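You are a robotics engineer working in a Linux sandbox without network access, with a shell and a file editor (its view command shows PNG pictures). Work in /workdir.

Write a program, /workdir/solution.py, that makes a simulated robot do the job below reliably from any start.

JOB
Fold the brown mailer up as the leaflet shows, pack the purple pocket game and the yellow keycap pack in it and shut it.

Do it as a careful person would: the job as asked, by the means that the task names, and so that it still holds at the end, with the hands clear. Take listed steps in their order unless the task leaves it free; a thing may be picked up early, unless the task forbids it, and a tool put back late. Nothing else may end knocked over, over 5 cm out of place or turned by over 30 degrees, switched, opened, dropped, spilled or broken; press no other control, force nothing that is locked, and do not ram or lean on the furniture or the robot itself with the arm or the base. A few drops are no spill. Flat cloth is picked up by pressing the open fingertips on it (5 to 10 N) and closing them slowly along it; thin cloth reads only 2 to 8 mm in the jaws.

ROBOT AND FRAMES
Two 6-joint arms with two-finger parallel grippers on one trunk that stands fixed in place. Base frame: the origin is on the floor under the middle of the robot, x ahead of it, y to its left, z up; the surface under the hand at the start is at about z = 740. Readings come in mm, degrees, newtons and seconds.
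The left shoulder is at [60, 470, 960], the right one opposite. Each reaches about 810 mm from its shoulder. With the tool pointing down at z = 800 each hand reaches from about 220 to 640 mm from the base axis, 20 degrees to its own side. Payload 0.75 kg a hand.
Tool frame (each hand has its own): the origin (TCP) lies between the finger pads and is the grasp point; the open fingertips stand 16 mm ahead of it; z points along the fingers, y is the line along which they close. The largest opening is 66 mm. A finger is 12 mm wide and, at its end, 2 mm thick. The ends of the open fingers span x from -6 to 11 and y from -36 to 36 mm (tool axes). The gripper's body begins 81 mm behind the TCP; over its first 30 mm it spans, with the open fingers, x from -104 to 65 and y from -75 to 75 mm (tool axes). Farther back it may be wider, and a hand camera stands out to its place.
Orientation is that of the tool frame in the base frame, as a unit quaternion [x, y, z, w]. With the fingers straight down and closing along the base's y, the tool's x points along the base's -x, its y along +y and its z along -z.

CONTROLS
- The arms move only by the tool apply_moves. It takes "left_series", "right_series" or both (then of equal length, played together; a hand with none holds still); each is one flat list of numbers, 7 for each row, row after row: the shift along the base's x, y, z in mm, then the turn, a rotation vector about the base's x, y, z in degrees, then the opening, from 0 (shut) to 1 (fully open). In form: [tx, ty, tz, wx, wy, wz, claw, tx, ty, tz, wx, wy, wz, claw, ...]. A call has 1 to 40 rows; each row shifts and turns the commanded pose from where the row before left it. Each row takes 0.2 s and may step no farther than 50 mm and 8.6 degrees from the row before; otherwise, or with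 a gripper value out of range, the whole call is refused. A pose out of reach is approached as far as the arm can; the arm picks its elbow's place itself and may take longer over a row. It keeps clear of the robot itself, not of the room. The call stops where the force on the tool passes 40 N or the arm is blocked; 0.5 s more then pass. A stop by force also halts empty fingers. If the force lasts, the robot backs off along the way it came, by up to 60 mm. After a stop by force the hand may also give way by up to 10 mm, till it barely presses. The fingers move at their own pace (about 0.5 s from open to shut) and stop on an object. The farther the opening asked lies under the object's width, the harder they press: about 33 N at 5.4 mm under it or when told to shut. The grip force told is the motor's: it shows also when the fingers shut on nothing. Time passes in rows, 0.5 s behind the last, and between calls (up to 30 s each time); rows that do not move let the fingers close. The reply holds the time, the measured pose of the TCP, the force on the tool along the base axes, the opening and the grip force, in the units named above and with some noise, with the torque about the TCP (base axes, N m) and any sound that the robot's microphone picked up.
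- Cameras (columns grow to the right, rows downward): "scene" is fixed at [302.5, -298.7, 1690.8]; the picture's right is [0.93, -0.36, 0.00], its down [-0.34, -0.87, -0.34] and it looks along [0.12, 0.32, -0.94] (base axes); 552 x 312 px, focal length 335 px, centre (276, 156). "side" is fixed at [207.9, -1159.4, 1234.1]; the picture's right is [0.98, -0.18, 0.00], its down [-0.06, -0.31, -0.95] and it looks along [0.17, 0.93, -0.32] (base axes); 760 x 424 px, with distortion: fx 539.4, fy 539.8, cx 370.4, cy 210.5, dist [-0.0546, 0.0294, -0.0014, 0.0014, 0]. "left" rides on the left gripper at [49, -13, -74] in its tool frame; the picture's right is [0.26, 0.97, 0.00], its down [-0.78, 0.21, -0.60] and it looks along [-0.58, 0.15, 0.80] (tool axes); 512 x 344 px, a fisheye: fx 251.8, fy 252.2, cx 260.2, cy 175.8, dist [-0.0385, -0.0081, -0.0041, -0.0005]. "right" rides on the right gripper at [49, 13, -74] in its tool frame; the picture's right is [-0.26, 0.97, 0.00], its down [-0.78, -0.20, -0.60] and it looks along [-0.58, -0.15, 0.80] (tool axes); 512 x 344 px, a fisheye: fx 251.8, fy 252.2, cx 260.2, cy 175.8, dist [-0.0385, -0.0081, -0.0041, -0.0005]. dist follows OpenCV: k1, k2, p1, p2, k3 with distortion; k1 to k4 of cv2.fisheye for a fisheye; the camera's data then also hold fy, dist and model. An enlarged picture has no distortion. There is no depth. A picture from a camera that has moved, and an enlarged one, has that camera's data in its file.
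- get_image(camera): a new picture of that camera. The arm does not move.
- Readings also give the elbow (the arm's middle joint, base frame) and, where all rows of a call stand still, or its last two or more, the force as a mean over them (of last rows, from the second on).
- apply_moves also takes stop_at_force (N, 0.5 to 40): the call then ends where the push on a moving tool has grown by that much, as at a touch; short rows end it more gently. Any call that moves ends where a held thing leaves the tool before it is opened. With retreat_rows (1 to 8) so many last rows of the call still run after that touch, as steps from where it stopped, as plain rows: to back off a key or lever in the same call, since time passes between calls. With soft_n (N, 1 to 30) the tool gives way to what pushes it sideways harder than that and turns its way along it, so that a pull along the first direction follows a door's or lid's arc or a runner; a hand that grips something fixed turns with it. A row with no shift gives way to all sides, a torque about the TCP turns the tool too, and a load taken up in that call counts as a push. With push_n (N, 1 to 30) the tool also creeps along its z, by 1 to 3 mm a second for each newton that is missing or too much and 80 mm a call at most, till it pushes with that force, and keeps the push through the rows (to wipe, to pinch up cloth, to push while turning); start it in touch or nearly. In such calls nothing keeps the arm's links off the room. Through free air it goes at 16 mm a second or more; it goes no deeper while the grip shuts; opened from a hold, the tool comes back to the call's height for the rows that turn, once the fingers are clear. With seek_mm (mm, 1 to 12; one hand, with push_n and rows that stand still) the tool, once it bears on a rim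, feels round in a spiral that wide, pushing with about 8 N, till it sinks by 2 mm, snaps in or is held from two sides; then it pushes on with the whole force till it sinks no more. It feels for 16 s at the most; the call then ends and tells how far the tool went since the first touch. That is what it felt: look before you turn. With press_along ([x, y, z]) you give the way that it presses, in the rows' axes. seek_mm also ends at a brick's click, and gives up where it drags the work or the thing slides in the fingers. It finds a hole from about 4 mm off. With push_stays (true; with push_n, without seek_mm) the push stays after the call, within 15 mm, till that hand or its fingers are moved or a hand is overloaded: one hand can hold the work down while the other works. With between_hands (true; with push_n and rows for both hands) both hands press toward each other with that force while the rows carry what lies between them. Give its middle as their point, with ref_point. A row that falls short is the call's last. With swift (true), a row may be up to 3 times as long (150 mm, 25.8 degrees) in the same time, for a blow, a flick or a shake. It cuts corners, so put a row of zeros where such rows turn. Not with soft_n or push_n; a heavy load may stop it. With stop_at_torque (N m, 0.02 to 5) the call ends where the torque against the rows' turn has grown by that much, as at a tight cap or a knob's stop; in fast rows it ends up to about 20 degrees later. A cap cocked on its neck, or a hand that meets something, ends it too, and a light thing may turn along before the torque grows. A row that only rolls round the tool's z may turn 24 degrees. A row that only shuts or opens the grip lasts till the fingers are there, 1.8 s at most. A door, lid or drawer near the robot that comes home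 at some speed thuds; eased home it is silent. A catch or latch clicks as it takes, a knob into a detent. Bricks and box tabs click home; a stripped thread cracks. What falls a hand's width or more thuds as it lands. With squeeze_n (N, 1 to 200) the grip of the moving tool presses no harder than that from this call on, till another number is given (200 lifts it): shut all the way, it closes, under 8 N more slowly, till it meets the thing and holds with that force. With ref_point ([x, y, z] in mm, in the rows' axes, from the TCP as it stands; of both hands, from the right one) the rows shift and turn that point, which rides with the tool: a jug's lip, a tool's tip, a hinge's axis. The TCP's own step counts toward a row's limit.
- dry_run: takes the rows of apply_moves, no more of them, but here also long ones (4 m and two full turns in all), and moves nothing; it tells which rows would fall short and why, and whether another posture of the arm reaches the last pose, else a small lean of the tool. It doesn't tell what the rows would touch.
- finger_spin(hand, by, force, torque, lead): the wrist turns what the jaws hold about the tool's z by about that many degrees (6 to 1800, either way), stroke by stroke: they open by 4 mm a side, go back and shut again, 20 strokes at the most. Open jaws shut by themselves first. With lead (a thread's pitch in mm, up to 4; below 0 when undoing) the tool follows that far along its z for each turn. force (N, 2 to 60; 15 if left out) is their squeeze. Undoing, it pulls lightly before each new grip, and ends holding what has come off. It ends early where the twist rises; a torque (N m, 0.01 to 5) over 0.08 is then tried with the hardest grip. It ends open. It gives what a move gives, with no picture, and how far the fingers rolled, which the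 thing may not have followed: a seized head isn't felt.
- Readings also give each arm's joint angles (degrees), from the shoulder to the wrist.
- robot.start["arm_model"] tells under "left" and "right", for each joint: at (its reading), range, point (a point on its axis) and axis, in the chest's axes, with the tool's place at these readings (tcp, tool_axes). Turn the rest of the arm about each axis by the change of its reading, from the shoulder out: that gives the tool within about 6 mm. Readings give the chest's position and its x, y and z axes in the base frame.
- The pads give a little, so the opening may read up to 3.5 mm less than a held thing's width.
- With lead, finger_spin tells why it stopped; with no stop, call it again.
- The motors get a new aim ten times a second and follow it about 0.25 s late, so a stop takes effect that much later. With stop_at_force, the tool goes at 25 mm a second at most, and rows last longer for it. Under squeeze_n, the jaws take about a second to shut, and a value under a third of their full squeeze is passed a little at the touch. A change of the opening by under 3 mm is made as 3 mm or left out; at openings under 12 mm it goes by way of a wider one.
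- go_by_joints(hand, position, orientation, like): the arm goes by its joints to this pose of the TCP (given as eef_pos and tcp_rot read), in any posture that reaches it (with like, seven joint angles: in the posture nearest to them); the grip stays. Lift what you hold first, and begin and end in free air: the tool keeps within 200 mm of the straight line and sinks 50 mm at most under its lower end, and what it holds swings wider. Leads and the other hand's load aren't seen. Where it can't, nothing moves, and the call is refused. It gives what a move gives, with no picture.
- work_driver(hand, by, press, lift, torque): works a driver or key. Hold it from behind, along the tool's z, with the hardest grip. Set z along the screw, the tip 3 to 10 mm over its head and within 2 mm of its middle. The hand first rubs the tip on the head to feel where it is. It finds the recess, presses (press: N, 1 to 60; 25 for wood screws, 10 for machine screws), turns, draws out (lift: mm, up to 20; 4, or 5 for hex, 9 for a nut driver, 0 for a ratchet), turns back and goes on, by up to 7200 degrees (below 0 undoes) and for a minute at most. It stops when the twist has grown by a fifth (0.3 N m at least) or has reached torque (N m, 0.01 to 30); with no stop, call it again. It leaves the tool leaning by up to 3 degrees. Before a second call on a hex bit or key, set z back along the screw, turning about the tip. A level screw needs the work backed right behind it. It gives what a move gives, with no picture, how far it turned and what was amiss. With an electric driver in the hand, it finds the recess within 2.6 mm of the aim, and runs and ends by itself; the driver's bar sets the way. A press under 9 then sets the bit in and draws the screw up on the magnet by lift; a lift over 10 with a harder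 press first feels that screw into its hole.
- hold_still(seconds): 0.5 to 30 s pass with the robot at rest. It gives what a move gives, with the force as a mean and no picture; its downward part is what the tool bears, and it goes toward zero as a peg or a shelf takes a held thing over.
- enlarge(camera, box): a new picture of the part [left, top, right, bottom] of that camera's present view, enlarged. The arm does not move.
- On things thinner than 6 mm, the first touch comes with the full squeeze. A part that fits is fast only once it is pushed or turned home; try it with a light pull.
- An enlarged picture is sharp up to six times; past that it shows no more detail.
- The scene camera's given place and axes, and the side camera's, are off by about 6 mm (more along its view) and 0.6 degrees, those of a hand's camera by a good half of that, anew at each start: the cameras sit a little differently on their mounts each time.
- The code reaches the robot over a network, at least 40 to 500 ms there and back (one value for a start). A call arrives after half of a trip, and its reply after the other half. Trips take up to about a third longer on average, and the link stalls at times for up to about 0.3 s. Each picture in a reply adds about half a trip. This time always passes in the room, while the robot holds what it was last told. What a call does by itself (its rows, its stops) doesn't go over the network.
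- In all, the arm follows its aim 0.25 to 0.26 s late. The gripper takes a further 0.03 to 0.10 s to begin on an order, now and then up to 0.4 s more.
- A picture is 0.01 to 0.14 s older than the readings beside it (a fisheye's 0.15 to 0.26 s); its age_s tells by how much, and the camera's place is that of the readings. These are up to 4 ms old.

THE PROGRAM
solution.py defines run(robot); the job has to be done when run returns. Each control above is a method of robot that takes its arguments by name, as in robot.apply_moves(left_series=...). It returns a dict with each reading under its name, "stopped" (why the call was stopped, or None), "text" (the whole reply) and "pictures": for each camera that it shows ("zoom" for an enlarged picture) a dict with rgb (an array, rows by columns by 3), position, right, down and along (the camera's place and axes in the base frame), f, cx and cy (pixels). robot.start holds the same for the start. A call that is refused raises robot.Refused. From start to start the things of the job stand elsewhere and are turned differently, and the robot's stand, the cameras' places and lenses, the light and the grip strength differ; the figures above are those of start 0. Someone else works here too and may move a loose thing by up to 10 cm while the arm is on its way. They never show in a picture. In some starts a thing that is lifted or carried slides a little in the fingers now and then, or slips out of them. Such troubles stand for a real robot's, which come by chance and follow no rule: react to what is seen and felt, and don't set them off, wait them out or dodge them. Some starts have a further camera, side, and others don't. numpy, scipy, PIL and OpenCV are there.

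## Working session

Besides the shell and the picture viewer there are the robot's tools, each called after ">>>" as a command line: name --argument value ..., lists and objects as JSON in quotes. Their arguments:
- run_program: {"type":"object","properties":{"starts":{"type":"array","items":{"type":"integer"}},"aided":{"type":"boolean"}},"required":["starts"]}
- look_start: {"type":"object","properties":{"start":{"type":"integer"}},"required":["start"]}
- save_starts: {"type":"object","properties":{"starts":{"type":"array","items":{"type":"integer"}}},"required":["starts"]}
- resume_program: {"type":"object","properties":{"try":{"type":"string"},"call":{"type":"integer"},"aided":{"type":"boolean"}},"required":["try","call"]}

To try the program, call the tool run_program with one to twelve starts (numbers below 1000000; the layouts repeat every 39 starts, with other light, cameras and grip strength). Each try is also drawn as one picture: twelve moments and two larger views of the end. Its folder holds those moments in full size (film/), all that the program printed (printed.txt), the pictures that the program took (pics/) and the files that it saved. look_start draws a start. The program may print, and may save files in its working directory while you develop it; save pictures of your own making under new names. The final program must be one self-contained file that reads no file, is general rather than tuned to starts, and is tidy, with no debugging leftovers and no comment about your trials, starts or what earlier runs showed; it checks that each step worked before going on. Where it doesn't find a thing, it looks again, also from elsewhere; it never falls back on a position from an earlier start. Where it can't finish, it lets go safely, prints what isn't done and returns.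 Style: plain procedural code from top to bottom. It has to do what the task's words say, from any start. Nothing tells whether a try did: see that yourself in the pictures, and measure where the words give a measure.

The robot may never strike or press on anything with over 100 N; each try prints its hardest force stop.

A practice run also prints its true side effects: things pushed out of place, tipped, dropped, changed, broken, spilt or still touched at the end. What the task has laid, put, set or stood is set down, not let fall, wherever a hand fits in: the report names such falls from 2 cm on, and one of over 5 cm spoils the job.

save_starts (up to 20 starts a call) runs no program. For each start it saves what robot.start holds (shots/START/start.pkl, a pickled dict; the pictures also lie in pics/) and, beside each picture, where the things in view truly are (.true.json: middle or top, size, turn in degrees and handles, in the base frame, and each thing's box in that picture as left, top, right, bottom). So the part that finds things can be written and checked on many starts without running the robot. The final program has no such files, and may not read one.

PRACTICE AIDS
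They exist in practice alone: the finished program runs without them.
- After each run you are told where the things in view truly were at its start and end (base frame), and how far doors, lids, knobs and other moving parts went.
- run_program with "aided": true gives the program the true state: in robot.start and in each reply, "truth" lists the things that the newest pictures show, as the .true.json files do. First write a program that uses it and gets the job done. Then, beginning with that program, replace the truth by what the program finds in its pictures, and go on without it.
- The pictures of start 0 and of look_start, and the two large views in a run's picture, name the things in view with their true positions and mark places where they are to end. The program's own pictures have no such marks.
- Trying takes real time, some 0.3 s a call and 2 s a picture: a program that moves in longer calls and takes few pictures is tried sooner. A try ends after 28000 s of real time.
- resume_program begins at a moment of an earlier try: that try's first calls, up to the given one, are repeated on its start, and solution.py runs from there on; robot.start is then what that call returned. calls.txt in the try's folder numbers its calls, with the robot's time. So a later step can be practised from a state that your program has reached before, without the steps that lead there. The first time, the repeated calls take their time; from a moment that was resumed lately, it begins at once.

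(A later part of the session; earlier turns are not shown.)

```bash
cd /workdir/dev; cat p1_*.py p2_*.py
```

```text
"""Folds the brown mailer, packs the pocket game and the keycap pack in it, and shuts it."""
import re

import cv2
import numpy as np
from scipy.optimize import least_squares
from scipy.spatial.transform import Rotation as Rot

TABLE = 740.0
STAND_FRONT, STAND_TOP = 178.0, 833.0
CARD = 3.0
HANDS = ("left", "right")
SIDE = {"left": 1, "right": -1}
OTHER = {"left": "right", "right": "left"}


class Stuck(Exception):
    """A step that could not be done."""


# ---------------------------------------------------------------- geometry (mm and degrees)

def turn(vector):
    """Rotation matrix of a rotation vector."""
    return cv2.Rodrigues(np.radians(np.asarray(vector, float)))[0]


def turn_vector(matrix):
    return np.degrees(Rot.from_matrix(matrix).as_rotvec())


def rx(angle):
    return turn((angle, 0, 0))


def ry(angle):
    return turn((0, angle, 0))


def rz(angle):
    return turn((0, 0, angle))


def frame(position=(0, 0, 0), rotation=np.eye(3)):
    pose = np.eye(4)
    pose[:3, :3] = rotation
    pose[:3, 3] = position
    return pose


def twist(six):
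    return frame(six[:3], turn(six[3:]))


def hinge(point, axis, angle):
    rotation = turn(np.asarray(axis, float) * angle)
    return frame(point - rotation @ point, rotation)


def carry(pose, points):
    return np.asarray(points, float) @ pose[:3, :3].T + pose[:3, 3]


def inverse(pose):
    return frame(-pose[:3, :3].T @ pose[:3, 3], pose[:3, :3].T)


def shifted(pose, shift):
    return frame(pose[:3, 3] + np.asarray(shift, float), pose[:3, :3])


def squared_up(columns):
    left, _, right = np.linalg.svd(np.column_stack(columns))
    return left @ right


def on_table(place):
    """Frame of a thing that lies on the table at (x, y, yaw)."""
    return frame((place[0], place[1], TABLE), rz(place[2]))


def place_of(pose):
    return np.array([pose[0, 3], pose[1, 3], np.degrees(np.arctan2(pose[1, 0], pose[0, 0]))])


def steps(*keys, count=6):
    """Values in between the given tuples of numbers."""
    return [value for a, b in zip(keys, keys[1:]) for value in np.linspace(a, b, count + 1)[1:]]


# ---------------------------------------------------------------- shapes of the things
# Mailer frame: u runs from the front wall to the lid, v to the left, z up from the table.

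def both_sides(half):
    return half + [(u, -v) for u, v in half[::-1]]


def fore_and_aft(half):
    return half + [(-u, v) for u, v in half[::-1]]


def die_cut():
    """Each panel's name, parent, point on its crease, way out from the crease and outline in the flat blank."""
    panels = [
        ("base", None, (0, 0), (1, 0), both_sides([(52.5, 83.2), (-52.5, 83.2)])),
        ("front", "base", (-52.5, 0), (-1, 0),
         both_sides([(-52.5, 80), (-109.5, 80), (-109.5, 10.5), (-103.5, 8.5), (-99.5, 3)])),
        ("back", "base", (52.5, 0), (1, 0), both_sides([(109.5, 80), (52.5, 80)])),
        ("lid", "back", (109.5, 0), (1, 0), both_sides([(211.2, 72.5), (109.5, 72.5)])),
        ("flap", "lid", (211.2, 0), (1, 0),
         both_sides([(261.7, 45), (260, 53.3), (254.3, 61.7), (247.5, 65.8), (241, 67.2), (211.2, 67.2)])),
    ]
    ear = [(107, 80), (105.6, 103.2), (91.5, 127.7), (60, 127.7), (55.3, 123.3), (55.3, 80)]
    wing = [(204.5, 72.3), (187.7, 119.5), (155.6, 119.5), (143, 112.4), (131.6, 104), (122.3, 94.8),
            (115.7, 85.3), (112, 76), (111.7, 72.3)]
    inner = [(49.4, 147.1), (46.4, 201.7), (38.3, 201.7), (35.5, 204.5), (19.5, 204.5), (16.5, 201.7)]
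    for hand, s in SIDE.items():
        for name, parent, crease, outline in (
            ("front ear", "front", 80, [(-u, v) for u, v in ear]),
            ("back ear", "back", 80, ear),
            ("outer", "base", 83.2, fore_and_aft([(52.5, 83.2), (54, 89), (54, 140.3)])),
            ("top", hand + " outer", 140.3, fore_and_aft([(49.7, 140.3), (49.4, 147.1)])),
            ("inner", hand + " top", 147.1, fore_and_aft(inner)),
            ("wing", "lid", 72.3, wing),
        ):
            panels.append((hand + " " + name, parent, (0, s * crease), (0, s), [(u, s * v) for u, v in outline]))
    return panels


def make_shape(listed, thickness, colour, spacing):
    """Hinged plates, each with points along both of its rims and the direction of the edge there."""
    panels = {}
    for name, parent, crease, outward, outline in listed:
        outline, points, tangents = np.array(outline, float), [], []
        for a, b in zip(outline, np.roll(outline, -1, 0)):
            length = np.linalg.norm(b - a)
            count = max(round(length / spacing), 1)
            for k in range(count):
                points += [(*(a + (b - a) * (k + 0.5) / count), z) for z in (0, thickness)]
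                tangents += [(*((b - a) / length), 0)] * 2
        panels[name] = {"parent": parent, "crease": np.array([*crease, thickness / 2]), "outline": outline,
                        "axis": np.cross([*outward, 0], [0, 0, 1.0]), "outward": np.array([*outward, 0.0]),
                        "rim": np.array(points), "tangents": np.array(tangents),
                        "line": [name] + (panels[parent]["line"] if parent else [])}
    corners = np.vstack([panel["outline"] for panel in panels.values()])
    return {"panels": panels, "thickness": thickness, "colour": colour, "corners": corners}


def make_pack(length, width, height, colour):
    outline = both_sides([(length / 2, width / 2), (-length / 2, width / 2)])
    return {**make_shape([("base", None, (0, 0), (1, 0), outline)], height, colour, 2.5), "width": width}


MAILER = make_shape(die_cut(), CARD, "card", 5.0)
PANELS = MAILER["panels"]
PACKS = {"pocket game": make_pack(82, 56, 17, "purple"), "keycap pack": make_pack(90, 44, 17, "yellow")}


def panel_frames(folds, panels=PANELS):
    """Where each panel lies in its thing's frame, given the creases' angles."""
    frames = {None: np.eye(4)}
    for name, panel in panels.items():
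        frames[name] = frames[panel["parent"]]
        if folds.get(name):
            frames[name] = frames[name] @ hinge(panel["crease"], panel["axis"], folds[name])
    return {name: frames[name] for name in panels}


# ---------------------------------------------------------------- pictures

TABLE_GREEN = np.array([122, 145, 128], np.float32)
CELL = 4.0      # mm per pixel of a top view


def camera_frame(picture):
    return frame(picture["position"], squared_up([picture["right"], picture["down"], picture["along"]]))


def pixels(picture, local):
    """Pixels of points that are given in the camera's own frame."""
    x, y, z = np.moveaxis(np.asarray(local, float), -1, 0)
    k = picture.get("dist")
    if picture.get("model") == "fisheye":
        radius = np.hypot(x, y) + 1e-9
        angle = np.minimum(np.arctan2(radius, z), 1.45)
        t = angle ** 2
        scale = angle * (1 + t * (k[0] + t * (k[1] + t * (k[2] + t * k[3])))) / radius
        a, b = x * scale, y * scale
    else:
        a, b = x / np.maximum(z, 1.0), y / np.maximum(z, 1.0)
        if k is not None:
            t = np.minimum(a * a + b * b, 2.0)
            scale = 1 + t * (k[0] + t * (k[1] + t * k[4]))
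            a, b = (a * scale + 2 * k[2] * a * b + k[3] * (t + 2 * a * a),
                    b * scale + k[2] * (t + 2 * b * b) + 2 * k[3] * a * b)
    return np.stack([a * picture["f"] + picture["cx"], b * picture.get("fy", picture["f"]) + picture["cy"]], -1)


def sample(image, spots):
    spots = np.clip(spots, -9, 9999).astype(np.float32)
    return cv2.remap(image, spots[..., 0], spots[..., 1], cv2.INTER_LINEAR)


def rays_of(picture, camera):
    """The direction in which each pixel looks, near enough."""
    height, width = picture["rgb"].shape[:2]
    a, b = np.meshgrid(np.arange(width) - picture["cx"], np.arange(height) - picture["cy"])
    radius = np.hypot(a, b) + 1e-6
    depth = radius / np.tan(radius / picture["f"]) if picture.get("model") == "fisheye" else picture["f"] + 0 * a
    return np.stack([a, b, depth], -1) @ camera[:3, :3].T / np.hypot(radius, depth)[..., None]


def make_view(picture, camera):
    """A picture as maps of card, purple and yellow: 1 for that colour, -1 for the table, 0 for the grey robot."""
    raw = cv2.GaussianBlur(picture["rgb"].astype(np.float32), (0, 0), 0.8)
    rays = rays_of(picture, camera)
    ends = camera[:2, 3] + rays[..., :2] * (camera[2, 3] - TABLE) / np.maximum(-rays[..., 2:], 1e-6)
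    area = (np.abs(ends - (420, 0)) < (190, 520)).all(-1)
    colours = raw[area & (raw.sum(-1) > 150)]
    table = TABLE_GREEN
    if len(colours) > 300:
        redness = (colours[:, 0] - colours[:, 1]) / colours.sum(1)
        table = np.median(colours[redness < np.percentile(redness, 5) + 0.025], axis=0)
    red, green, blue = np.moveaxis(raw * TABLE_GREEN / table, -1, 0)
    total = red + green + blue + 30
    card = (red - green) / total / 0.057 + np.clip((raw[..., 0] - 240) / 25, 0, 1)
    purple = (blue - green) / total / 0.04
    yellow = np.minimum(2 * card + 0.9, 2 - purple)
    grey = (total < 330) & (np.abs(card) < 0.45) & (np.abs(purple) < 0.5) | (total < 70)
    return {"picture": picture, "camera": camera, "area": area, "steepness": -rays[..., 2], "card": card,
            "purple": np.minimum(purple, 3) * ~grey, "yellow": np.clip(yellow, -1.2, 2) * ~grey}


def votes(view, colour):
    """Firm votes for and against a colour; beyond the work area only those against count."""
    shade = view[colour]
    return (np.clip(2 * shade - 0.7, 0, 1) * view["area"] + np.clip(2 * shade + 0.7, -1, 0)).astype(np.float32)


def top_view(view, image, centre, half, height):
    """An image laid out on a level plane: rows along x, columns along y."""
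    xs, ys = np.meshgrid(*(centre[k] + np.arange(-half[k], half[k] + CELL / 2, CELL) for k in (0, 1)), indexing="ij")
    local = carry(inverse(view["camera"]), np.stack([xs, ys, np.full_like(xs, height)], -1))
    spots = pixels(view["picture"], local)
    spots[local[..., 2] < 0.3 * np.linalg.norm(local, axis=-1)] = -9
    return sample(image, spots)


def fill(mask, corners):
    cv2.fillPoly(mask, [np.round(np.clip(corners, -9000, 9000) * 8).astype(np.int32)], 1, shift=3)


def silhouette(view, camera, shape, frames, scale=1):
    """Mask of a thing as the camera would see it."""
    mask = np.zeros(np.array(view["card"].shape) * scale, np.uint8)
    to_camera = inverse(camera)
    for name, panel in shape["panels"].items():
        outline = panel["outline"]
        dense = np.linspace(outline, np.roll(outline, -1, 0), 6, endpoint=False, axis=1).reshape(-1, 2)
        for z in np.linspace(0, shape["thickness"], int(shape["thickness"] / 2) + 2):
            local = carry(to_camera @ frames[name], np.column_stack([dense, np.full(len(dense), z)]))
            fill(mask, (pixels(view["picture"], local) + 0.5) * scale - 0.5)
    return mask


def placed(shape, pose, folds):
    return {name: pose @ local for name, local in panel_frames(folds, shape["panels"]).items()}


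# ---------------------------------------------------------------- finding things

def with_ring(inside, gap):
    """Weights that average over a mask, and over a ring around it."""
    ring = cv2.dilate(inside, None, iterations=gap + 5) - cv2.dilate(inside, None, iterations=gap)
    return np.float32(inside / inside.sum()), np.float32(ring / ring.sum())


def peak(scores, centre, slack, yaw):
    spot = np.array(np.unravel_index(scores.argmax(), scores.shape))
    return float(scores.max()), np.array([*(centre[:2] - np.array(slack) + spot * CELL), yaw], float)


def search_mailer(folds, views, centre, slack, yaws):
    """The (x, y, yaw) at which the mailer's silhouette fits the views best."""
    size, level, peaks = 72, TABLE + CARD / 2, []
    tops = [top_view(view, votes(view, "card"), centre, np.array(slack) + size * CELL, level) for view in views]
    for yaw in yaws:
        frames, scores = placed(MAILER, on_table((*centre[:2], yaw)), folds), 0
        for view, top in zip(views, tops):
            eye, inside = view["camera"][:3, 3], np.zeros((2 * size + 1,) * 2, np.uint8)
            for name, panel in PANELS.items():
                corners = carry(frames[name], np.insert(panel["outline"], 2, CARD / 2, axis=1))
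                cast = eye + (corners - eye) * (eye[2] - level) / np.maximum(eye[2] - corners[:, 2:], 20)
                fill(inside, ((cast[:, :2] - centre[:2]) / CELL + size)[:, ::-1])
            scores = scores + cv2.matchTemplate(top, np.subtract(*with_ring(inside, 0)), cv2.TM_CCORR)
        peaks.append(peak(scores, centre, slack, yaw))
    return max(peaks, key=lambda found: found[0])[1]


def search_pack(shape, views, centre, slack):
    """How well (0 to 1) and at which (x, y, yaw) the views together show a pack with bare table all around it."""
    size, top, peaks = 20, 0, []
    for view in views:
        image = votes({**view, "area": 1}, shape["colour"]) * np.clip(view["steepness"] / 0.35 - 1, 0, 1)
        top = top + top_view(view, np.float32(image), centre, np.array(slack) + size * CELL, TABLE + shape["thickness"] / 2)
    top = np.clip(top / 1.2, -1, 1)
    for yaw in range(0, 180, 10):
        inside = np.zeros((2 * size + 1,) * 2, np.uint8)
        fill(inside, (shape["corners"] @ rz(yaw)[:2, :2].T / CELL + size)[:, ::-1])
        inside, ring = with_ring(inside, 1)
        scores = cv2.matchTemplate(top, inside, cv2.TM_CCORR) - cv2.matchTemplate(np.maximum(top, 2 * top), ring, cv2.TM_CCORR)
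        peaks.append(peak(scores / 2, centre, slack, yaw))
    return max(peaks, key=lambda found: found[0])


def outline_matches(view, camera, shape, frames, reach):
    """Points of the silhouette that have an edge to the table near them: panel, point, pixels per mm, miss."""
    picture, shade = view["picture"], view[shape["colour"]]
    mask = silhouette(view, camera, shape, frames, 2)
    names = np.concatenate([[name] * len(panel["rim"]) for name, panel in shape["panels"].items()])
    points = np.vstack([carry(frames[name], panel["rim"]) for name, panel in shape["panels"].items()])
    tangents = np.vstack([panel["tangents"] @ frames[name][:3, :3].T for name, panel in shape["panels"].items()])
    local = carry(inverse(camera), points)
    spots = pixels(picture, local)
    slopes = np.stack([pixels(picture, local + 0.1 * axis) - spots for axis in camera[:3, :3]], -1) * 10
    along = np.einsum("nij,nj->ni", slopes, tangents)
    normals = along[:, ::-1] * (1, -1) / (np.linalg.norm(along, axis=1, keepdims=True) + 1e-9)
    covered = sample(mask, (spots[:, None] + normals[:, None] * np.array([[1], [3], [-1], [-3]])) * 2 + 0.5) > 0
    outward, inward = ~covered[:, :2].any(1), ~covered[:, 2:].any(1)
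    normals[inward] *= -1
    twins = spots.reshape(-1, 2, 2)[:, ::-1].reshape(-1, 2)
    keep = (outward != inward) & (local[:, 2] > 15) & (((twins - spots) * normals).sum(1) <= 0)
    keep = np.flatnonzero(keep & (spots > 3).all(1) & (spots < np.array(shade.shape[::-1]) - 4).all(1))
    if not len(keep):
        return names[keep], points[keep], points[keep], np.zeros(0)
    offsets = np.arange(-reach - 3, reach + 3.01, 0.5)
    line = sample(shade, spots[keep, None] + normals[keep, None] * offsets[None, :, None])
    inside, outside = line[:, :-12], line[:, 12:]
    before, after = line[:, 6:-6] - (inside + outside) / 2, line[:, 7:-5] - (inside + outside) / 2
    crossing = (np.minimum(inside, -outside) > 0.44) & (before >= 0) & (after < 0)
    misses = np.where(crossing, offsets[6:-6] + 0.5 * before / np.where(crossing, before - after, 1), np.inf)
    miss = misses[np.arange(len(keep)), np.abs(misses).argmin(1)]
    keep, miss = keep[np.isfinite(miss)], miss[np.isfinite(miss)]
    return names[keep], points[keep], np.einsum("ni,nij->nj", normals[keep], slopes[keep]), miss


def motion(points, pulls, pose):
    """Pixels that matched points move per mm and degree of a twist of the frame that they ride on."""
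    return np.hstack([pulls @ pose[:3, :3], np.radians(np.cross(points - pose[:3, 3], pulls) @ pose[:3, :3])])


def fit_outline(shape, views, pose, folds, doubt, loose, reaches):
    """Robust least squares of a thing's pose, its loose creases and the cameras, from the edges in all views."""
    prior = np.concatenate([doubt, list(loose.values())] + [view["doubt"] for view in views])
    x, first = np.zeros(len(prior)), 6 + len(loose)
    for reach in reaches + (None,):
        fitted = {"pose": pose @ twist(x[:6]),
                  "folds": {**folds, **{name: folds.get(name, 0) + x[6 + k] for k, name in enumerate(loose)}},
                  "cameras": [view["camera"] @ twist(six) for view, six in zip(views, x[first:].reshape(-1, 6))]}
        if reach is None:
            break
        frames, rows, misses = placed(shape, fitted["pose"], fitted["folds"]), [], []
        for k, camera in enumerate(fitted["cameras"]):
            names, points, pulls, miss = outline_matches(views[k], camera, shape, frames, reach)
            slope = np.zeros((len(miss), len(x)))
            slope[:, :6] = motion(points, pulls, fitted["pose"])
            slope[:, first + 6 * k:first + 6 * k + 6] = -motion(points, pulls, camera)
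            for column, name in enumerate(loose, 6):
                riding = np.array([name in PANELS[panel]["line"] for panel in names], bool)
                about = motion(points, pulls, frames[name] @ frame(PANELS[name]["crease"]))
                slope[:, column] = riding * (about[:, 3:] @ PANELS[name]["axis"])
            rows.append(slope)
            misses.append(miss)
        slope, miss = np.vstack(rows), np.concatenate(misses)
        step, scale = np.zeros(len(x)), max(0.8, reach / 3)
        for _ in range(6):
            weight = 1 / (1 + ((slope @ step - miss) / scale) ** 2) ** 2 / (2 * scale) ** 2
            normal = slope.T @ (slope * weight[:, None]) + np.diag(prior ** -2.0)
            step = np.linalg.solve(normal, slope.T @ (weight * miss) - x / prior ** 2)
        x = x + step
    spread = np.linalg.inv(normal)
    return {**fitted, "spread": spread, "hits": int((np.abs(slope @ step - miss) < 1.2).sum()),
            "errors": dict(zip(loose, np.sqrt(np.diag(spread))[6:]))}


def agreement(views, pose, folds):
    """Square mm of card less square mm of table that the mailer's silhouette covers in all views."""
    total, frames = 0.0, placed(MAILER, pose, folds)
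    for view in views:
        grain = np.linalg.norm(view["camera"][:3, 3] - pose[:3, 3]) / view["picture"]["f"]
        total += (silhouette(view, view["camera"], MAILER, frames) * votes(view, "card")).sum() * grain ** 2
    return total
```

```bash
cd /workdir/dev; cat p3_*.py
```

```text
# ---------------------------------------------------------------- the arms
# A hand's pose is that of its fingertips. A "chain" is an arm as the robot takes it to be, an "arm" is as calibrated.

JOINTS = [0, 1, 3, 4, 5, 6]
FRICTION = np.array([0.17, 1.0, 0.38, 0.17, 0.2, 0.21])     # degrees by which a joint trails its aim
STIFFNESS = np.array([43, 265, 227, 78, 37, 10.4])          # N m per radian
TIP = frame((0, 0, 16))
DOWN = np.diag([-1.0, 1.0, -1.0])
WIDEST = 66.0
BODY = np.array([(x, side * y, -back) for side in (-1, 1)           # corners of the hand's body, from the fingertips
                 for x, y, back in ((-130, 22, 160), (-130, 22, 115), (-18, 74, 95), (18, 74, 95), (65, 23, 86))])


def new_state(robot):
    """All that the program knows: about the arms, the cameras, the mailer and the packs."""
    start = robot.start
    state = {"robot": robot, "reply": start, "lenses": start["pictures"], "folds": {}, "packs": {}, "sights": [],
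             "holder": None, "mount": {name: np.zeros(6) for name in start["pictures"]},
             "chain": {}, "arm": {}, "errors": {}, "weight": {}, "command": {}, "doubt": {}, "last": {}}
    chest = frame(start["chest position"], np.array(start["chest axes"]).T)
    for hand in HANDS:
        model = start["arm_model"][hand]
        axes = np.array(model["axis"])[JOINTS]
        state["chain"][hand] = {
            "at": np.array(model["at"])[JOINTS], "range": np.array(model["range"])[JOINTS],
            "points": carry(chest, np.array(model["point"])[JOINTS]),
            "axes": axes / np.linalg.norm(axes, axis=1, keepdims=True) @ chest[:3, :3].T,
            "tip": chest @ frame(model["tcp"], squared_up(model["tool_axes"])) @ TIP}
        state["arm"][hand], state["errors"][hand], state["weight"][hand] = state["chain"][hand], np.zeros(12), 1.0
        guess_command(state, hand)
    return state


def corrected(chain, errors):
    """The chain with offsets on its six joints and with its shoulder shifted and tilted."""
    shoulder = frame(chain["points"][1])
    shift = shoulder @ twist(errors[6:]) @ inverse(shoulder)
    return {**chain, "at": chain["at"] - errors[:6], "points": carry(shift, chain["points"]),
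            "axes": chain["axes"] @ shift[:3, :3].T, "tip": shift @ chain["tip"]}


def forward(chain, angles):
    """Pose of the fingertips, its change per radian of each joint, and the places of the joints."""
    pose, points, axes = np.eye(4), [], []
    for point, axis, angle in zip(chain["points"], chain["axes"], angles - chain["at"]):
        points.append(pose[:3, :3] @ point + pose[:3, 3])
        axes.append(pose[:3, :3] @ axis)
        pose = pose @ hinge(point, axis, angle)
    pose = pose @ chain["tip"]
    axes, points = np.array(axes), np.array(points)
    return pose, np.vstack([np.cross(axes, pose[:3, 3] - points).T, axes.T]), points


def sag(chain, angles):
    """Degrees by which the arm's weight pulls each joint off its aim."""
    pose, jacobian, points = forward(chain, angles)
    levers = np.tile(27.0 * pose[:3, 2], (6, 1))
    levers[:2] += 1.02 * (points[2] - points[:2])
    levers[:3] += 0.8 * (points[4] - points[:3])
    return np.degrees((jacobian[3:].T * np.cross(levers, [0, 0, -9.81e-3])).sum(1) / STIFFNESS)


def solve_joints(chain, goal, angles):
    """Joint angles for a pose; out of reach the hand leans rather than fall short."""
    weights = np.array([1, 1, 1, 60, 60, 60.0])
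    low, high = chain["range"][:, 0] + 4, chain["range"][:, 1] - 4
    low[2] = 26
    angles = np.clip(angles, low, high)
    for _ in range(25):
        pose, jacobian, _ = forward(chain, angles)
        miss = weights * np.r_[goal[:3, 3] - pose[:3, 3], cv2.Rodrigues(goal[:3, :3] @ pose[:3, :3].T)[0][:, 0]]
        slope = jacobian * weights[:, None]
        for _ in range(2):
            step = np.degrees(np.linalg.solve(slope.T @ slope + 4.0 * np.eye(6), slope.T @ miss))
            slope[:, ((angles <= low) & (step < 0)) | ((angles >= high) & (step > 0))] = 0
        angles = np.clip(angles + step * min(1, 15 / (np.abs(step).max() + 1e-9)), low, high)
        if np.abs(step).max() < 0.01:
            break
    return angles


def posture(chain, goal):
    """The joint angles for a pose, with the wrist bent the usual way."""
    guess = np.array([45.0, 40, 100, 0, 55, 0])
    for _ in range(3):
        points = forward(chain, guess)[2]
        wrist = np.linalg.norm(forward(chain, guess)[0][:3, 3] - points[4])
        miss = goal[:3, 3] - wrist * goal[:3, 2] - points[4]
        axes = forward(chain, guess)[1][3:, :3].T
        guess[:3] += np.clip(np.degrees(np.linalg.lstsq(np.cross(axes, points[4] - points[:3]).T, miss, rcond=0.02)[0]), -25, 25)
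    tries = [np.r_[guess[:3], forearm, bend, roll] for forearm in range(-60, 151, 30) for bend in (30, 70)
             for roll in range(-160, 161, 40)]
    return solve_joints(chain, goal, max(tries, key=lambda q: (forward(chain, q)[0][:3, :3] * goal[:3, :3]).sum()))


def awkwardness(state, hand, pose):
    """How far a pose is out of reach or brings the hand's body too near the robot's stand."""
    reached = forward(state["arm"][hand], posture(state["arm"][hand], pose))[0]
    body = carry(pose, BODY)
    inside = np.minimum(STAND_FRONT + 15 - body[:, 0], STAND_TOP + 15 - body[:, 2])
    return np.linalg.norm((reached - pose)[:3] * (60, 60, 60, 1)) + max(inside.max(), 0)


def read_joints(state, hand):
    return np.array(state["reply"][hand + "_joint angles"], float)[JOINTS]


def width(state, hand):
    return state["reply"][hand + "_width"]


def hand_pose(state, hand):
    """Where the fingertips truly are."""
    return forward(state["arm"][hand], read_joints(state, hand))[0]


def guess_command(state, hand):
    """Takes the commanded pose, which no reading tells, to be the one that holds the arm where it is."""
    chain, angles = state["chain"][hand], read_joints(state, hand)
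    state["command"][hand] = forward(chain, angles - state["weight"][hand] * sag(chain, angles))[0] @ inverse(TIP)
    state["doubt"][hand] = np.diag(np.array([4, 4, 5, 0.7, 0.7, 0.7, 0.15]) ** 2)
    state["last"][hand] = None


def learn_command(state, hand, expected, trusted):
    """Kalman step for the commanded pose and the arm's weight, from where a free move has ended."""
    chain, angles = state["chain"][hand], read_joints(state, hand)
    pose, jacobian, _ = forward(chain, angles)
    effect = np.zeros((6, 6))
    effect[:3, :3] = np.eye(3)
    effect[3:, 3:] = np.radians(pose[:3, :3])
    effect[:3, 3:] = np.cross(effect[3:, 3:].T, pose[:3, :3] @ TIP[:3, 3]).T
    slope = np.column_stack([np.degrees(np.linalg.pinv(jacobian) @ effect), sag(chain, angles)])
    noise = np.array([0.12, 0.14, 0.14, 0.2, 0.2, 0.2]) * np.where(trusted, 1, 20)
    noise[[3, 5]] /= max(abs(np.sin(np.radians(angles[4]))), 0.01)
    doubt = state["doubt"][hand] + np.diag(np.array([0.1, 0.1, 0.1, 0.02, 0.02, 0.02, 0]) ** 2)
    spread = slope @ doubt @ slope.T + np.diag(noise ** 2)
    miss = angles - expected
    surprise = miss @ np.linalg.solve(spread, miss) / 15
    gain = doubt @ slope.T @ np.linalg.inv(spread + max(surprise - 1, 0) * np.diag(noise ** 2))
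    change, command = gain @ miss, state["command"][hand]
    state["doubt"][hand] = (np.eye(7) - gain @ slope) @ doubt
    state["command"][hand] = frame(command[:3, 3] + change[:3], command[:3, :3] @ turn(change[3:6]))
    state["weight"][hand] += change[6]


def between(start, goal, count):
    spin = turn_vector(goal[:3, :3] @ start[:3, :3].T)
    return [frame(start[:3, 3] + (goal[:3, 3] - start[:3, 3]) * k / count, turn(spin * k / count) @ start[:3, :3])
            for k in range(1, count + 1)]


def rows_needed(start, goal, step):
    spin = np.linalg.norm(turn_vector(goal[:3, :3] @ start[:3, :3].T))
    return int(max(1, np.ceil(np.linalg.norm(goal[:3, 3] - start[:3, 3]) / step), np.ceil(spin / min(7, step / 2 + 1))))


def by_joints(chain, first, last, step):
    """A straight way for the fingertips on which the wrist turns evenly from one posture to the other."""
    start, goal = forward(chain, first)[0][:3, 3], forward(chain, last)[0][:3, 3]
    count = int(max(np.abs(last - first).max() / 7, np.linalg.norm(goal - start) / step)) + 1
    return [frame(start + (goal - start) * part, forward(chain, first + (last - first) * part)[0][:3, :3])
            for part in np.arange(1, count) / count]


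def row(pose, opening=0.0, force=(0, 0, 0)):
    """A fingertip pose with the opening and the force that the tips are to put on what they touch."""
    return pose, float(opening), np.array(force, float)


def plan_aims(state, hand, path):
    """Joint aims for the rows: each leads its joint by its friction, its weight and the force wanted."""
    chain, arm, angles = state["chain"][hand], state["arm"][hand], read_joints(state, hand)
    lead, aims = np.zeros(6), []
    for pose, _, force in path:
        wanted = solve_joints(arm, pose, angles)
        lead = np.clip(lead + 6 * (wanted - angles), -FRICTION, FRICTION)
        angles = wanted
        load = np.degrees(forward(arm, angles)[1][:3].T @ force / 1000 / STIFFNESS)
        rest = angles + load - state["weight"][hand] * sag(chain, angles)
        aims.append(rest + lead)
    return aims + [aims[-1], aims[-1], rest], angles, np.abs(lead) > 0.99 * FRICTION


def play(state, paths, touching, options):
    """Sends the paths to the arms; returns how many of their rows were done."""
    count = len(next(iter(paths.values())))
    plans = {hand: plan_aims(state, hand, path) for hand, path in paths.items()}
    tools = {hand: [state["command"][hand]] + [forward(state["chain"][hand], aim)[0] @ inverse(TIP) for aim in plan[0]]
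             for hand, plan in plans.items()}
    rows, source = {hand: [] for hand in paths}, []
    for k in range(count + 3):
        moves = {hand: np.r_[tool[k + 1][:3, 3] - tool[k][:3, 3],
                             turn_vector(tool[k + 1][:3, :3] @ tool[k][:3, :3].T)] for hand, tool in tools.items()}
        parts = int(max(max(np.linalg.norm(m[:3]) / 48, np.linalg.norm(m[3:]) / 8.3) for m in moves.values())) + 1
        source += [min(k, count - 1)] * parts
        for hand, step in moves.items():
            rows[hand] += [[*(step / parts), np.clip(paths[hand][source[-1]][1] / WIDEST, 0, 1)]] * parts
    for first in range(0, len(source), 40):
        series = {hand + "_series": np.ravel(rows[hand][first:first + 40]).tolist() for hand in rows}
        state["reply"] = state["robot"].apply_moves(**series, **options)
        stopped = state["reply"]["stopped"]
        if stopped:
            number = re.search(r"row (\d+)", stopped)
            done = source[min(first + int(number.group(1)) - 1 if number else first, len(source) - 1)]
            for hand in HANDS:
                guess_command(state, hand)
            return done
    for hand, (_, wanted, moved) in plans.items():
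        state["command"][hand] = tools[hand][-1]
        state["last"][hand] = paths[hand][-1]
        if hand not in touching and not paths[hand][-1][2].any():
            learn_command(state, hand, wanted, moved)
    return count


def follow(state, paths, touching=(), carrying=False, **options):
    """Plays rows for one hand or both; a hand in touching may be held up by what it touches."""
    for _ in range(4):
        count = max(len(path) for path in paths.values())
        paths = {hand: list(path) + [path[-1]] * (count - len(path)) for hand, path in paths.items()}
        resting = {hand: [last] for hand, last in state["last"].items() if last and hand not in paths}
        done = play(state, paths, touching, options)
        if done == count:
            return True
        if carrying or "left the tool" not in state["reply"]["stopped"]:
            break
        paths, touching = {**resting, **{hand: path[done:] for hand, path in paths.items()}}, HANDS
    return False


def route(state, hand, stops, step):
    """Rows from where the hand was last sent through the stops, step mm apart."""
    chain = state["arm"][hand]
    pose, _, force = state["last"][hand] or row(hand_pose(state, hand))
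    angles = solve_joints(chain, pose, read_joints(state, hand))
    path = []
    for goal, goal_opening, goal_force in stops:
        poses = between(pose, goal, rows_needed(pose, goal, step))
        if len(poses) > 2 and not np.allclose(pose[:3, :3], goal[:3, :3], atol=0.1):
            first, angles = angles, posture(chain, goal)
            if np.abs(angles - first)[3:].max() > 60:
                poses = by_joints(chain, first, angles, step) + [goal]
        else:
            angles = solve_joints(chain, goal, angles)
        for k, between_pose in enumerate(poses, 1):
            path.append((between_pose, goal_opening, force + (goal_force - force) * k / len(poses)))
        pose, force = goal, goal_force
    return path


def move(state, step=30, touching=(), **stops):
    return follow(state, {hand: route(state, hand, way, step) for hand, way in stops.items()}, touching)


def rest(state, seconds):
    state["reply"] = state["robot"].hold_still(seconds=seconds)


def lean(hand, outward=0.0, away=0.0, roll=0.0):
    """Tool axes: rolled, then leaning away from the robot and out to the hand's own side."""
    return rx(-SIDE[hand] * outward) @ ry(away) @ rz(SIDE[hand] * roll) @ DOWN
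```

```bash
cd /workdir/dev; cat p4_*.py p5_*.py
```

```text
# ---------------------------------------------------------------- calibration
# A sight is a camera's pose as measured from the flat blank. Many sights give the joints' offsets,
# the cameras' errors on their mounts and the blank's place.

SIGHT_POSES = [(270, 140, 880, 20, -25, -15), (410, 290, 860, 55, -10, 165), (340, 140, 900, 50, -15, 60),
               (320, 220, 850, -5, -10, -75), (350, 330, 860, 60, 25, -45), (400, 140, 860, 0, 0, 170)]
ARM_DOUBT = np.array([1.2, 0.7, 0.7, 2.5, 2.5, 3.5, 6, 6, 0.7, 0.25, 0.25, 0.01])
LYING = np.array([30, 30, 0.3, 0.1, 0.1, 10])       # how a thing on the table may lie off its expected pose
IN_JAWS = np.array([6, 1, 3, 1, 5, 1.0])            # and a pack between the fingers


def mount_doubt(name):
    return np.array([3, 3, 7, 0.35, 0.35, 0.35] if name in HANDS else [7, 7, 15, 0.6, 0.6, 0.6])


def camera_doubt(name):
    """How far a calibrated camera may still be off in one picture."""
    return np.repeat([0.8, 0.12] if name in HANDS else [0.4, 0.03], 3)


def true_camera(state, name, picture, angles):
    camera = camera_frame(picture) @ twist(state["mount"][name])
    if name not in HANDS:
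        return camera
    return forward(state["arm"][name], angles)[0] @ inverse(forward(state["chain"][name], angles)[0]) @ camera


def take_view(state, name, around=None):
    """A new picture; that of a fixed camera is enlarged around the given point."""
    robot, picture = state["robot"], None
    if name not in HANDS and around is not None:
        lens = state["lenses"][name]
        local = carry(inverse(camera_frame(lens)), around)
        size = np.array(lens["rgb"].shape[1::-1])
        half = np.minimum(290 * lens["f"] / np.linalg.norm(local), size / 2 - 1)
        middle = np.clip(pixels(lens, local), half, size - half)
        box = [int(edge) for edge in (*(middle - half), *(middle + half))]
        picture = robot.enlarge(camera=name, box=box)["pictures"]["zoom"]
    picture = picture or robot.get_image(camera=name)["pictures"][name]
    angles = read_joints(state, name) if name in HANDS else None
    view = make_view(picture, true_camera(state, name, picture, angles))
    return {**view, "name": name, "angles": angles, "doubt": camera_doubt(name)}


def fixed_cameras(state):
    return [name for name in state["lenses"] if name not in HANDS]


def take_views(state, hands):
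    middle = carry(on_table(state["place"]), (60, 0, 30))
    return [take_view(state, name, middle) for name in fixed_cameras(state) + list(hands)]


def measure_sight(view, place, rough):
    """The camera's pose in the blank's frame, with the weights of its six numbers; None if the blank isn't seen."""
    reaches, doubt = (6, 4, 3, 2, 2), 6 * camera_doubt("left")
    if rough:
        place = search_mailer({}, [view], place, (72, 72), place[2] + np.arange(-12, 13, 3))
        reaches, doubt = (24, 16, 10) + reaches, np.repeat([15, 4], 3)
    fitted = fit_outline(MAILER, [{**view, "doubt": doubt}], on_table(place), {}, np.full(6, 0.01), {}, reaches)
    if fitted["hits"] < 70:
        return None
    spread = (fitted["spread"][6:, 6:] + np.diag(camera_doubt(view["name"]) ** 2) / 2) / 3
    return {"name": view["name"], "picture": view["picture"], "angles": view["angles"],
            "camera": inverse(fitted["pose"]) @ fitted["cameras"][0],
            "weights": np.linalg.inv(np.linalg.cholesky(spread))}


def adjust(state, groups):
    """Fits offsets, mounts and one place of the blank for each group of sights; returns the sights that agree."""
    names = list(state["mount"])
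    prior = np.concatenate([ARM_DOUBT] * 2 + [mount_doubt(name) for name in names])

    def misses(x):
        state["errors"] = dict(zip(HANDS, x[:24].reshape(2, 12)))
        state["arm"] = {hand: corrected(state["chain"][hand], state["errors"][hand]) for hand in HANDS}
        state["mount"] = dict(zip(names, x[24:len(prior)].reshape(-1, 6)))
        found = []
        for (_, sights), place in zip(groups, x[len(prior):].reshape(-1, 3)):
            for sight in sights:
                camera = true_camera(state, sight["name"], sight["picture"], sight["angles"])
                error = inverse(on_table(place) @ sight["camera"]) @ camera
                found.append(sight["weights"] @ np.r_[error[:3, 3], turn_vector(error[:3, :3])])
        return np.array(found).reshape(-1, 6)

    x = np.concatenate([*state["errors"].values(), *state["mount"].values(), *(place for place, _ in groups)])
    for tolerance in (50, 12, 6):
        trust = 1 / np.hypot(1, np.linalg.norm(misses(x), axis=1, keepdims=True) / tolerance) ** 2
        x = least_squares(lambda y: np.r_[(misses(y) * trust).ravel(), y[:len(prior)] / prior], x, max_nfev=4).x
    sizes = np.linalg.norm(misses(x), axis=1)
    state["place"] = x[-3:]
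    state["sizes"] = sizes  # DEV
    return [sight for sight, size in zip(sum((sights for _, sights in groups), []), sizes) if size < 10]


def learn_from(state, views, rough):
    """Adds the views' sights of the flat blank to the calibration; tells whether enough of them agree."""
    for searching in [True] * rough + [False]:
        sights = [measure_sight(view, state["place"], searching) for view in views]
        groups = state["sights"] + [(state["place"], [sight for sight in sights if sight])]
        if not groups[-1][1]:
            return False
        agreed = adjust(state, groups)
        for view in views:
            view["camera"] = true_camera(state, view["name"], view["picture"], view["angles"])
    if any(sum(sight["name"] == hand for sight in agreed) < len(SIGHT_POSES) - 1 for hand in HANDS):
        return False
    state["sights"] = groups[:-1] + [(state["place"], groups[-1][1])]
    return True


def calibrate(state):
    """Finds the blank and shows it to all cameras, to those of the hands from several sides; returns the views."""
    for _ in range(3):
        views = []
        for k, (x, y, z, *angles) in enumerate(SIGHT_POSES):
            move(state, **{hand: [row(frame((x, SIDE[hand] * y, z), lean(hand, *angles)), WIDEST)] for hand in HANDS})
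            views += [take_view(state, hand) for hand in HANDS]
            if k == 4:
                state["place"] = search_mailer({}, views, np.array([320, 0]), (160, 260), range(-60, 61, 4))
                views += take_views(state, ())
        if learn_from(state, views, True):
            return views
    raise Stuck("the flat mailer was not found")


# ---------------------------------------------------------------- looking

def fit_mailer(views, place, folds, choices):
    """The mailer's best fit to the views among the choices of folds, and that choice."""
    def score(where, choice):
        return agreement(views, on_table(where), {**folds, **choice})

    for _ in range(2):
        choice = max(choices, key=lambda some: score(place, some))
        found = search_mailer({**folds, **choice}, views, place, (120, 120), place[2] + np.arange(-32, 33, 4))
        if score(found, choice) <= score(place, choice):
            break
        place = found
    fits = []
    for choice in choices:
        loose = {name: 8.0 if name in choice else 3.0 for name in {**folds, **choice}}
        fitted = fit_outline(MAILER, views, on_table(place), {**folds, **choice}, LYING, loose, (10, 6, 4, 3, 2, 2))
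        seen = [{**view, "camera": camera} for view, camera in zip(views, fitted["cameras"])]
        fits.append((agreement(seen, fitted["pose"], fitted["folds"]) - 100 * bool(fits), fitted, choice))
    fit_mailer.fits = fits  # DEV
    return max(fits, key=lambda fit: fit[0])[1:]


def stand_by(state, *hands, x=335):
    """Takes hands out to their sides, where their cameras see the mailer."""
    poses = {hand: frame((x, SIDE[hand] * 260, TABLE + 170), lean(hand, 15, 0, -75)) for hand in hands}
    move(state, **{hand: [row(pose, WIDEST)] for hand, pose in poses.items()})


def look(state, hands, choices=({},)):
    """Updates the mailer's place and folds; choices are the folds that a move may have left, the likeliest first."""
    free = [hand for hand in hands if width(state, hand) > WIDEST - 3]
    for elsewhere in (None, 400, 290):
        if elsewhere and free:
            stand_by(state, *free, x=elsewhere)
        fitted, choice = fit_mailer(take_views(state, hands), state["place"], state["folds"], choices)
        state["fitted"] = fitted  # DEV
        if fitted["hits"] > 130:
            state["place"] = place_of(fitted["pose"])
            state["folds"].update({name: fitted["folds"][name] for name in choice})
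            return
    raise Stuck("the mailer was lost from sight")


def hidden(view, things):
    """Mask of the given (shape, place, folds) in the view, with a margin."""
    masks = [silhouette(view, view["camera"], shape, placed(shape, on_table(place), folds)) for shape, place, folds in things]
    return cv2.dilate(np.max(masks, axis=0), np.ones((5, 5))) > 0


def known_things(state, but=None):
    packs = [(PACKS[name], place, {}) for name, place in state["packs"].items() if name != but]
    return [(MAILER, state["place"], state["folds"])] + packs


def find_pack(state, name, views, near=None):
    """Updates a pack's place from the views, searching the whole work area or only near a place."""
    shape = PACKS[name]
    if shape["colour"] == "yellow":
        views = [{**view, "yellow": np.where(hidden(view, known_things(state, name)), np.float32(-0.4), view["yellow"])}
                 for view in views]
    centre, slack = (np.array([400, 0]), (220, 520)) if near is None else (near, (140, 140))
    score, place = search_pack(shape, views, centre, slack)
    fitted = fit_outline(shape, views, on_table(place), {}, LYING, {}, (12, 8, 5, 3, 2, 2))
    state["dev"] = score, fitted["hits"], np.sqrt(np.diag(fitted["spread"])[[0, 1, 5]])  # DEV
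    if score < 0.48 or fitted["hits"] < 30:
        return False
    state["packs"][name] = place_of(fitted["pose"])
    return True


def held_pack(state, hand, name, grip):
    """The hand's pose in the frame of the pack that it holds, which may have slid from the given grip."""
    view = take_view(state, hand)
    view["yellow"][hidden(view, known_things(state)[:1])] = 0
    pose = hand_pose(state, hand)
    fitted = fit_outline(PACKS[name], [view], pose @ inverse(grip), {}, IN_JAWS, {}, (24, 16, 10, 6, 4, 3, 2))
    state["dev"] = fitted, view  # DEV
    return inverse(fitted["pose"]) @ pose if fitted["hits"] > 20 else grip


def survey(state, views):
    """Finds the packs, the table's near edge and the spots where the table is not free."""
    for name in PACKS:
        if not find_pack(state, name, views):
            raise Stuck("the " + name + " was not found")
    clear = 0
    for view in views:
        if view["name"] in HANDS:
            shade = np.where(hidden(view, known_things(state)), -1, np.clip(np.maximum(view["yellow"], view["purple"]), -1, 1))
            clear = clear - top_view(view, shade.astype(np.float32), (450, 0), (300, 520), TABLE)
    blocked = cv2.morphologyEx((clear < 0.3).astype(np.uint8), cv2.MORPH_OPEN, np.ones((3, 3)))
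    state["edge"] = 150 + CELL * np.argmax(blocked.mean(axis=1) < 0.3)
    spots = np.argwhere(blocked) * CELL + (150, -520)
    state["blocked"] = spots[spots[:, 0] > state["edge"] + 20]


def work_place(state, hands, behind, ahead):
    """The nearest place for the mailer that leaves the hands so much room toward the robot and away from it."""
    x, y = state["blocked"].T
    near = (x > 440) & np.any([np.abs(SIDE[hand] * y - 90) < 140 for hand in hands], axis=0)
    low, high = max(STAND_FRONT + behind, state["edge"] + 125), min(x[near].min(initial=999) - ahead, 410)
    return np.array([np.clip(state["place"][0], low, high) if low < high else (low + high) / 2, 0, 0])


def room_ahead(state, y, yaw):
    """The farthest x at which the flat blank keeps clear of what stands behind it."""
    rim = carry(on_table((0, y, yaw)), np.vstack([panel["rim"][::2] for panel in PANELS.values()]))
    far = state["blocked"][state["blocked"][:, 0] > 440]
    gaps = np.where(np.abs(far[:, 1:] - rim[:, 1]) < 12, far[:, :1] - rim[:, 0], 999)
    return gaps.min(initial=999) - 14


# ---------------------------------------------------------------- moves in the mailer frame

# Ways to pin the mailer with two fingertips: (u, v, z), lean, opening, push inward and down, height of hovering.
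HOLDS = {"ear": ((78, 98, 2), (25, 0, -90), 40, (0, 15), 30),
         "side": ((2, 134, 2), (33, 0, 90), 60, (0, 24), 25),
         "floor": ((-4, 97, 3.5), (-2.5, -8, 180), 60, (0, 22), 70),
         "rim": ((-26, 66, 62.5), (52, 0, 90), 38, (3, 24), 20),
         "edge": ((-27, 77, 62.6), (38, 0, 90), 34, (0, 27), 20)}
WEDGE = np.array([(x * (6 + 0.31 * back) + 1, y * (1.5 + 0.43 * back), -back)      # points on the shut fingers
                  for back in range(0, 44, 2) for x in (-1, 0, 1) for y in (-1, 0, 1)])


class Blocked(Exception):
    """A move that was stopped, or a grip that missed."""


def at(state, pose, opening=0.0, force=(0, 0, 0)):
    """A row whose pose and force are given in the mailer frame."""
    mailer = on_table(state["place"])
    return row(mailer @ pose, opening, mailer[:3, :3] @ np.asarray(force, float))


def finger_at(point, rotation, opening, toward):
    """Pose that puts one fingertip on the point; the other finger lies toward the given direction."""
    side = np.sign(rotation[:, 1] @ np.asarray(toward, float))
    return frame(np.asarray(point, float) + side * rotation[:, 1] * opening / 2, rotation)


def on_panel(folds, name, point):
    """Where a point of the flat blank gets to."""
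    return carry(panel_frames(folds)[name], point)


def against(folds, name, spot, rotation, clear=0.0):
    """Pose of the shut fingers that just touch a panel's outer face, with their tips over the spot."""
    panel, outline = panel_frames(folds)[name], PANELS[name]["outline"].astype(np.float32)
    local = WEDGE @ (panel[:3, :3].T @ rotation).T + (*spot, 0)
    depth = max(point[2] for point in local if cv2.pointPolygonTest(outline, tuple(point[:2]), True) > -1)
    return frame(carry(panel, (*spot, -depth - clear)), rotation)


def travel(state, hand, *stops, step=30):
    if not move(state, step, **{hand: stops}):
        raise Blocked()


def work(state, hand, path, **options):
    """Plays rows in which the hand touches something."""
    if not follow(state, {hand: path}, HANDS, **options):
        raise Blocked()


def steer(state, hand, path, rows=6, most=50):
    """Follows a path against a load, making up after every few rows for how far the soft arm has given way."""
    trim = np.zeros(3)
    for first in range(0, len(path), rows):
        part = path[first:first + rows]
        work(state, hand, [(shifted(pose, trim), opening, force) for pose, opening, force in part])
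        miss = (part[-1][0] - hand_pose(state, hand))[:3, 3]
        if abs(miss[2]) > most:
            raise Blocked()
        trim = np.clip(trim + 0.7 * miss, -12, 12)


def back_off(state, hand):
    """Opens the jaws a little and draws the fingers out along their length, then up."""
    pose, opening = hand_pose(state, hand), min(width(state, hand) + 14, WIDEST)
    drawn = [pose @ frame((0, 0, -back)) for back in (0, 0, 0, 6, 20, 45, 70)]
    path = drawn + [shifted(drawn[-1], (0, 0, up)) for up in (25, 50)]
    follow(state, {hand: [row(pose, opening) for pose in path]}, HANDS, squeeze_n=200)


def press_down(state, hand, pose, opening, force):
    """Sets the fingertips down from above the pose and presses there."""
    path = route(state, hand, [at(state, shifted(pose, (0, 0, 8)), opening)], 8)
    path += [at(state, shifted(pose, (0, 0, up)), opening) for up in (5, 2.5, 0)]
    work(state, hand, path + [at(state, pose, opening, np.array(force) * part) for part in (0.3, 0.65, 1)])


def hold_pose(hand, kind):
    (u, v, z), angles, opening, (inward, down), _ = HOLDS[kind]
    return frame((u, SIDE[hand] * v, z), lean(hand, *angles)), opening, (0, -SIDE[hand] * inward, -down)


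def release(state):
    """Lifts the hand that holds the mailer, if one does, and takes it aside."""
    if state["holder"]:
        (hand, kind), state["holder"] = state["holder"], None
        pose, opening, _ = state["last"][hand] or row(hand_pose(state, hand), width(state, hand))
        way = np.array([0, 0, 0.5]) - 0.6 * pose[:3, 2]
        path = [shifted(pose, way * part * (HOLDS[kind][4] + 15)) for part in (0, 0.1, 0.3, 0.6, 1)]
        path += [shifted(path[-1], (0, SIDE[hand] * out, out / 2)) for out in (30, 60)]
        follow(state, {hand: [row(pose, opening) for pose in path]}, HANDS)
        stand_by(state, hand)


def holding(state, hand, kind):
    """Whether this hand's fingertips still press on their spot."""
    miss = inverse(on_table(state["place"])) @ hand_pose(state, hand) - hold_pose(hand, kind)[0]
    return state["holder"] == (hand, kind) and state["last"][hand] and np.linalg.norm(miss[:2, 3]) < 7


def hold(state, hand, kind):
    """Pins the mailer with this hand, unless it still does so."""
    pose, opening, force = hold_pose(hand, kind)
    hover = shifted(pose, (0, 0, HOLDS[kind][4]))
    for _ in range(4):
        if holding(state, hand, kind):
            return
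        release(state)
        before = state["place"]
        travel(state, hand, at(state, shifted(hover, (0, SIDE[hand] * 50, 60)), opening), at(state, hover, opening))
        state["holder"] = (hand, kind)
        look(state, [OTHER[hand]])
        if np.abs(state["place"] - before).max() < 8:
            press_down(state, hand, pose, opening, force)
            look(state, [OTHER[hand]])
    if not holding(state, hand, kind):
        raise Blocked()


def slide(state, goal, also=None):
    """Slides the mailer to the goal under the holder's fingertips; the other hand may ride along in a pose."""
    hand, start = state["holder"][0], state["place"]
    grip, opening, force = hold_pose(*state["holder"])
    grip[:2, 3] = (inverse(on_table(start)) @ hand_pose(state, hand))[:2, 3]
    reach = np.linalg.norm(goal[:2] - start[:2]) + 2.5 * abs(goal[2] - start[2])
    paths = {hand: [at(state, grip, opening, (0, 0, -8))]}
    for place in steps(start, goal, count=int(reach / 7) + 2):
        if not state["folds"].get("back"):
            place[0] = min(place[0], room_ahead(state, *place[1:]))
        state["place"] = place
        pose = on_table(place) @ grip
        way = pose[:3, 3] - paths[hand][-1][0][:3, 3]
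        paths[hand].append(row(pose, opening, 2.8 * way / (np.linalg.norm(way) + 1e-6) + (0, 0, -8)))
        if also is not None:
            paths.setdefault(OTHER[hand], []).append(at(state, also))
    paths[hand] += [at(state, grip, opening, np.array(force) * part) for part in (0.4, 0.7, 1)]
    if not follow(state, paths, HANDS):
        raise Blocked()


def bring_to(state, hand, kind, goal):
    """Slides the mailer until it lies near the goal."""
    for _ in range(4):
        if (np.abs(state["place"] - goal) < (8, 20, 4.5)).all():
            return
        try:
            hold(state, hand, kind)
            slide(state, goal)
        except Blocked:
            release(state)
        look(state, [OTHER[hand]])
    if (np.abs(state["place"] - goal) > (25, 30, 10)).any():
        raise Stuck("the mailer could not be slid into place")


def make_room(state, hand, behind, ahead):
    """Has the other hand slide the mailer to where this one can work on it."""
    bring_to(state, OTHER[hand], "side", work_place(state, [hand], behind, ahead))


def folded(state, wanted):
    return all(low <= state["folds"].get(name, 0) <= high for name, (low, high) in wanted.items())


def do_step(state, hand, kind, action, wanted, choices):
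    """Acts with one hand while the other holds, and looks, until the creases are within their wanted ranges."""
    name = next(iter(wanted))
    for _ in range(4):
        if folded(state, wanted):
            return
        try:
            hold(state, OTHER[hand], kind)
            action(state, hand, name)
        except Blocked:
            back_off(state, hand)
        stand_by(state, hand, x=state["place"][0] + 45 if "front ear" in name else 335)
        look(state, [hand], choices)
    if not folded(state, wanted):
        raise Stuck("the " + name + " panel would not fold")


def angles_of(name, *angles):
    return [{name: angle} for angle in angles]
```

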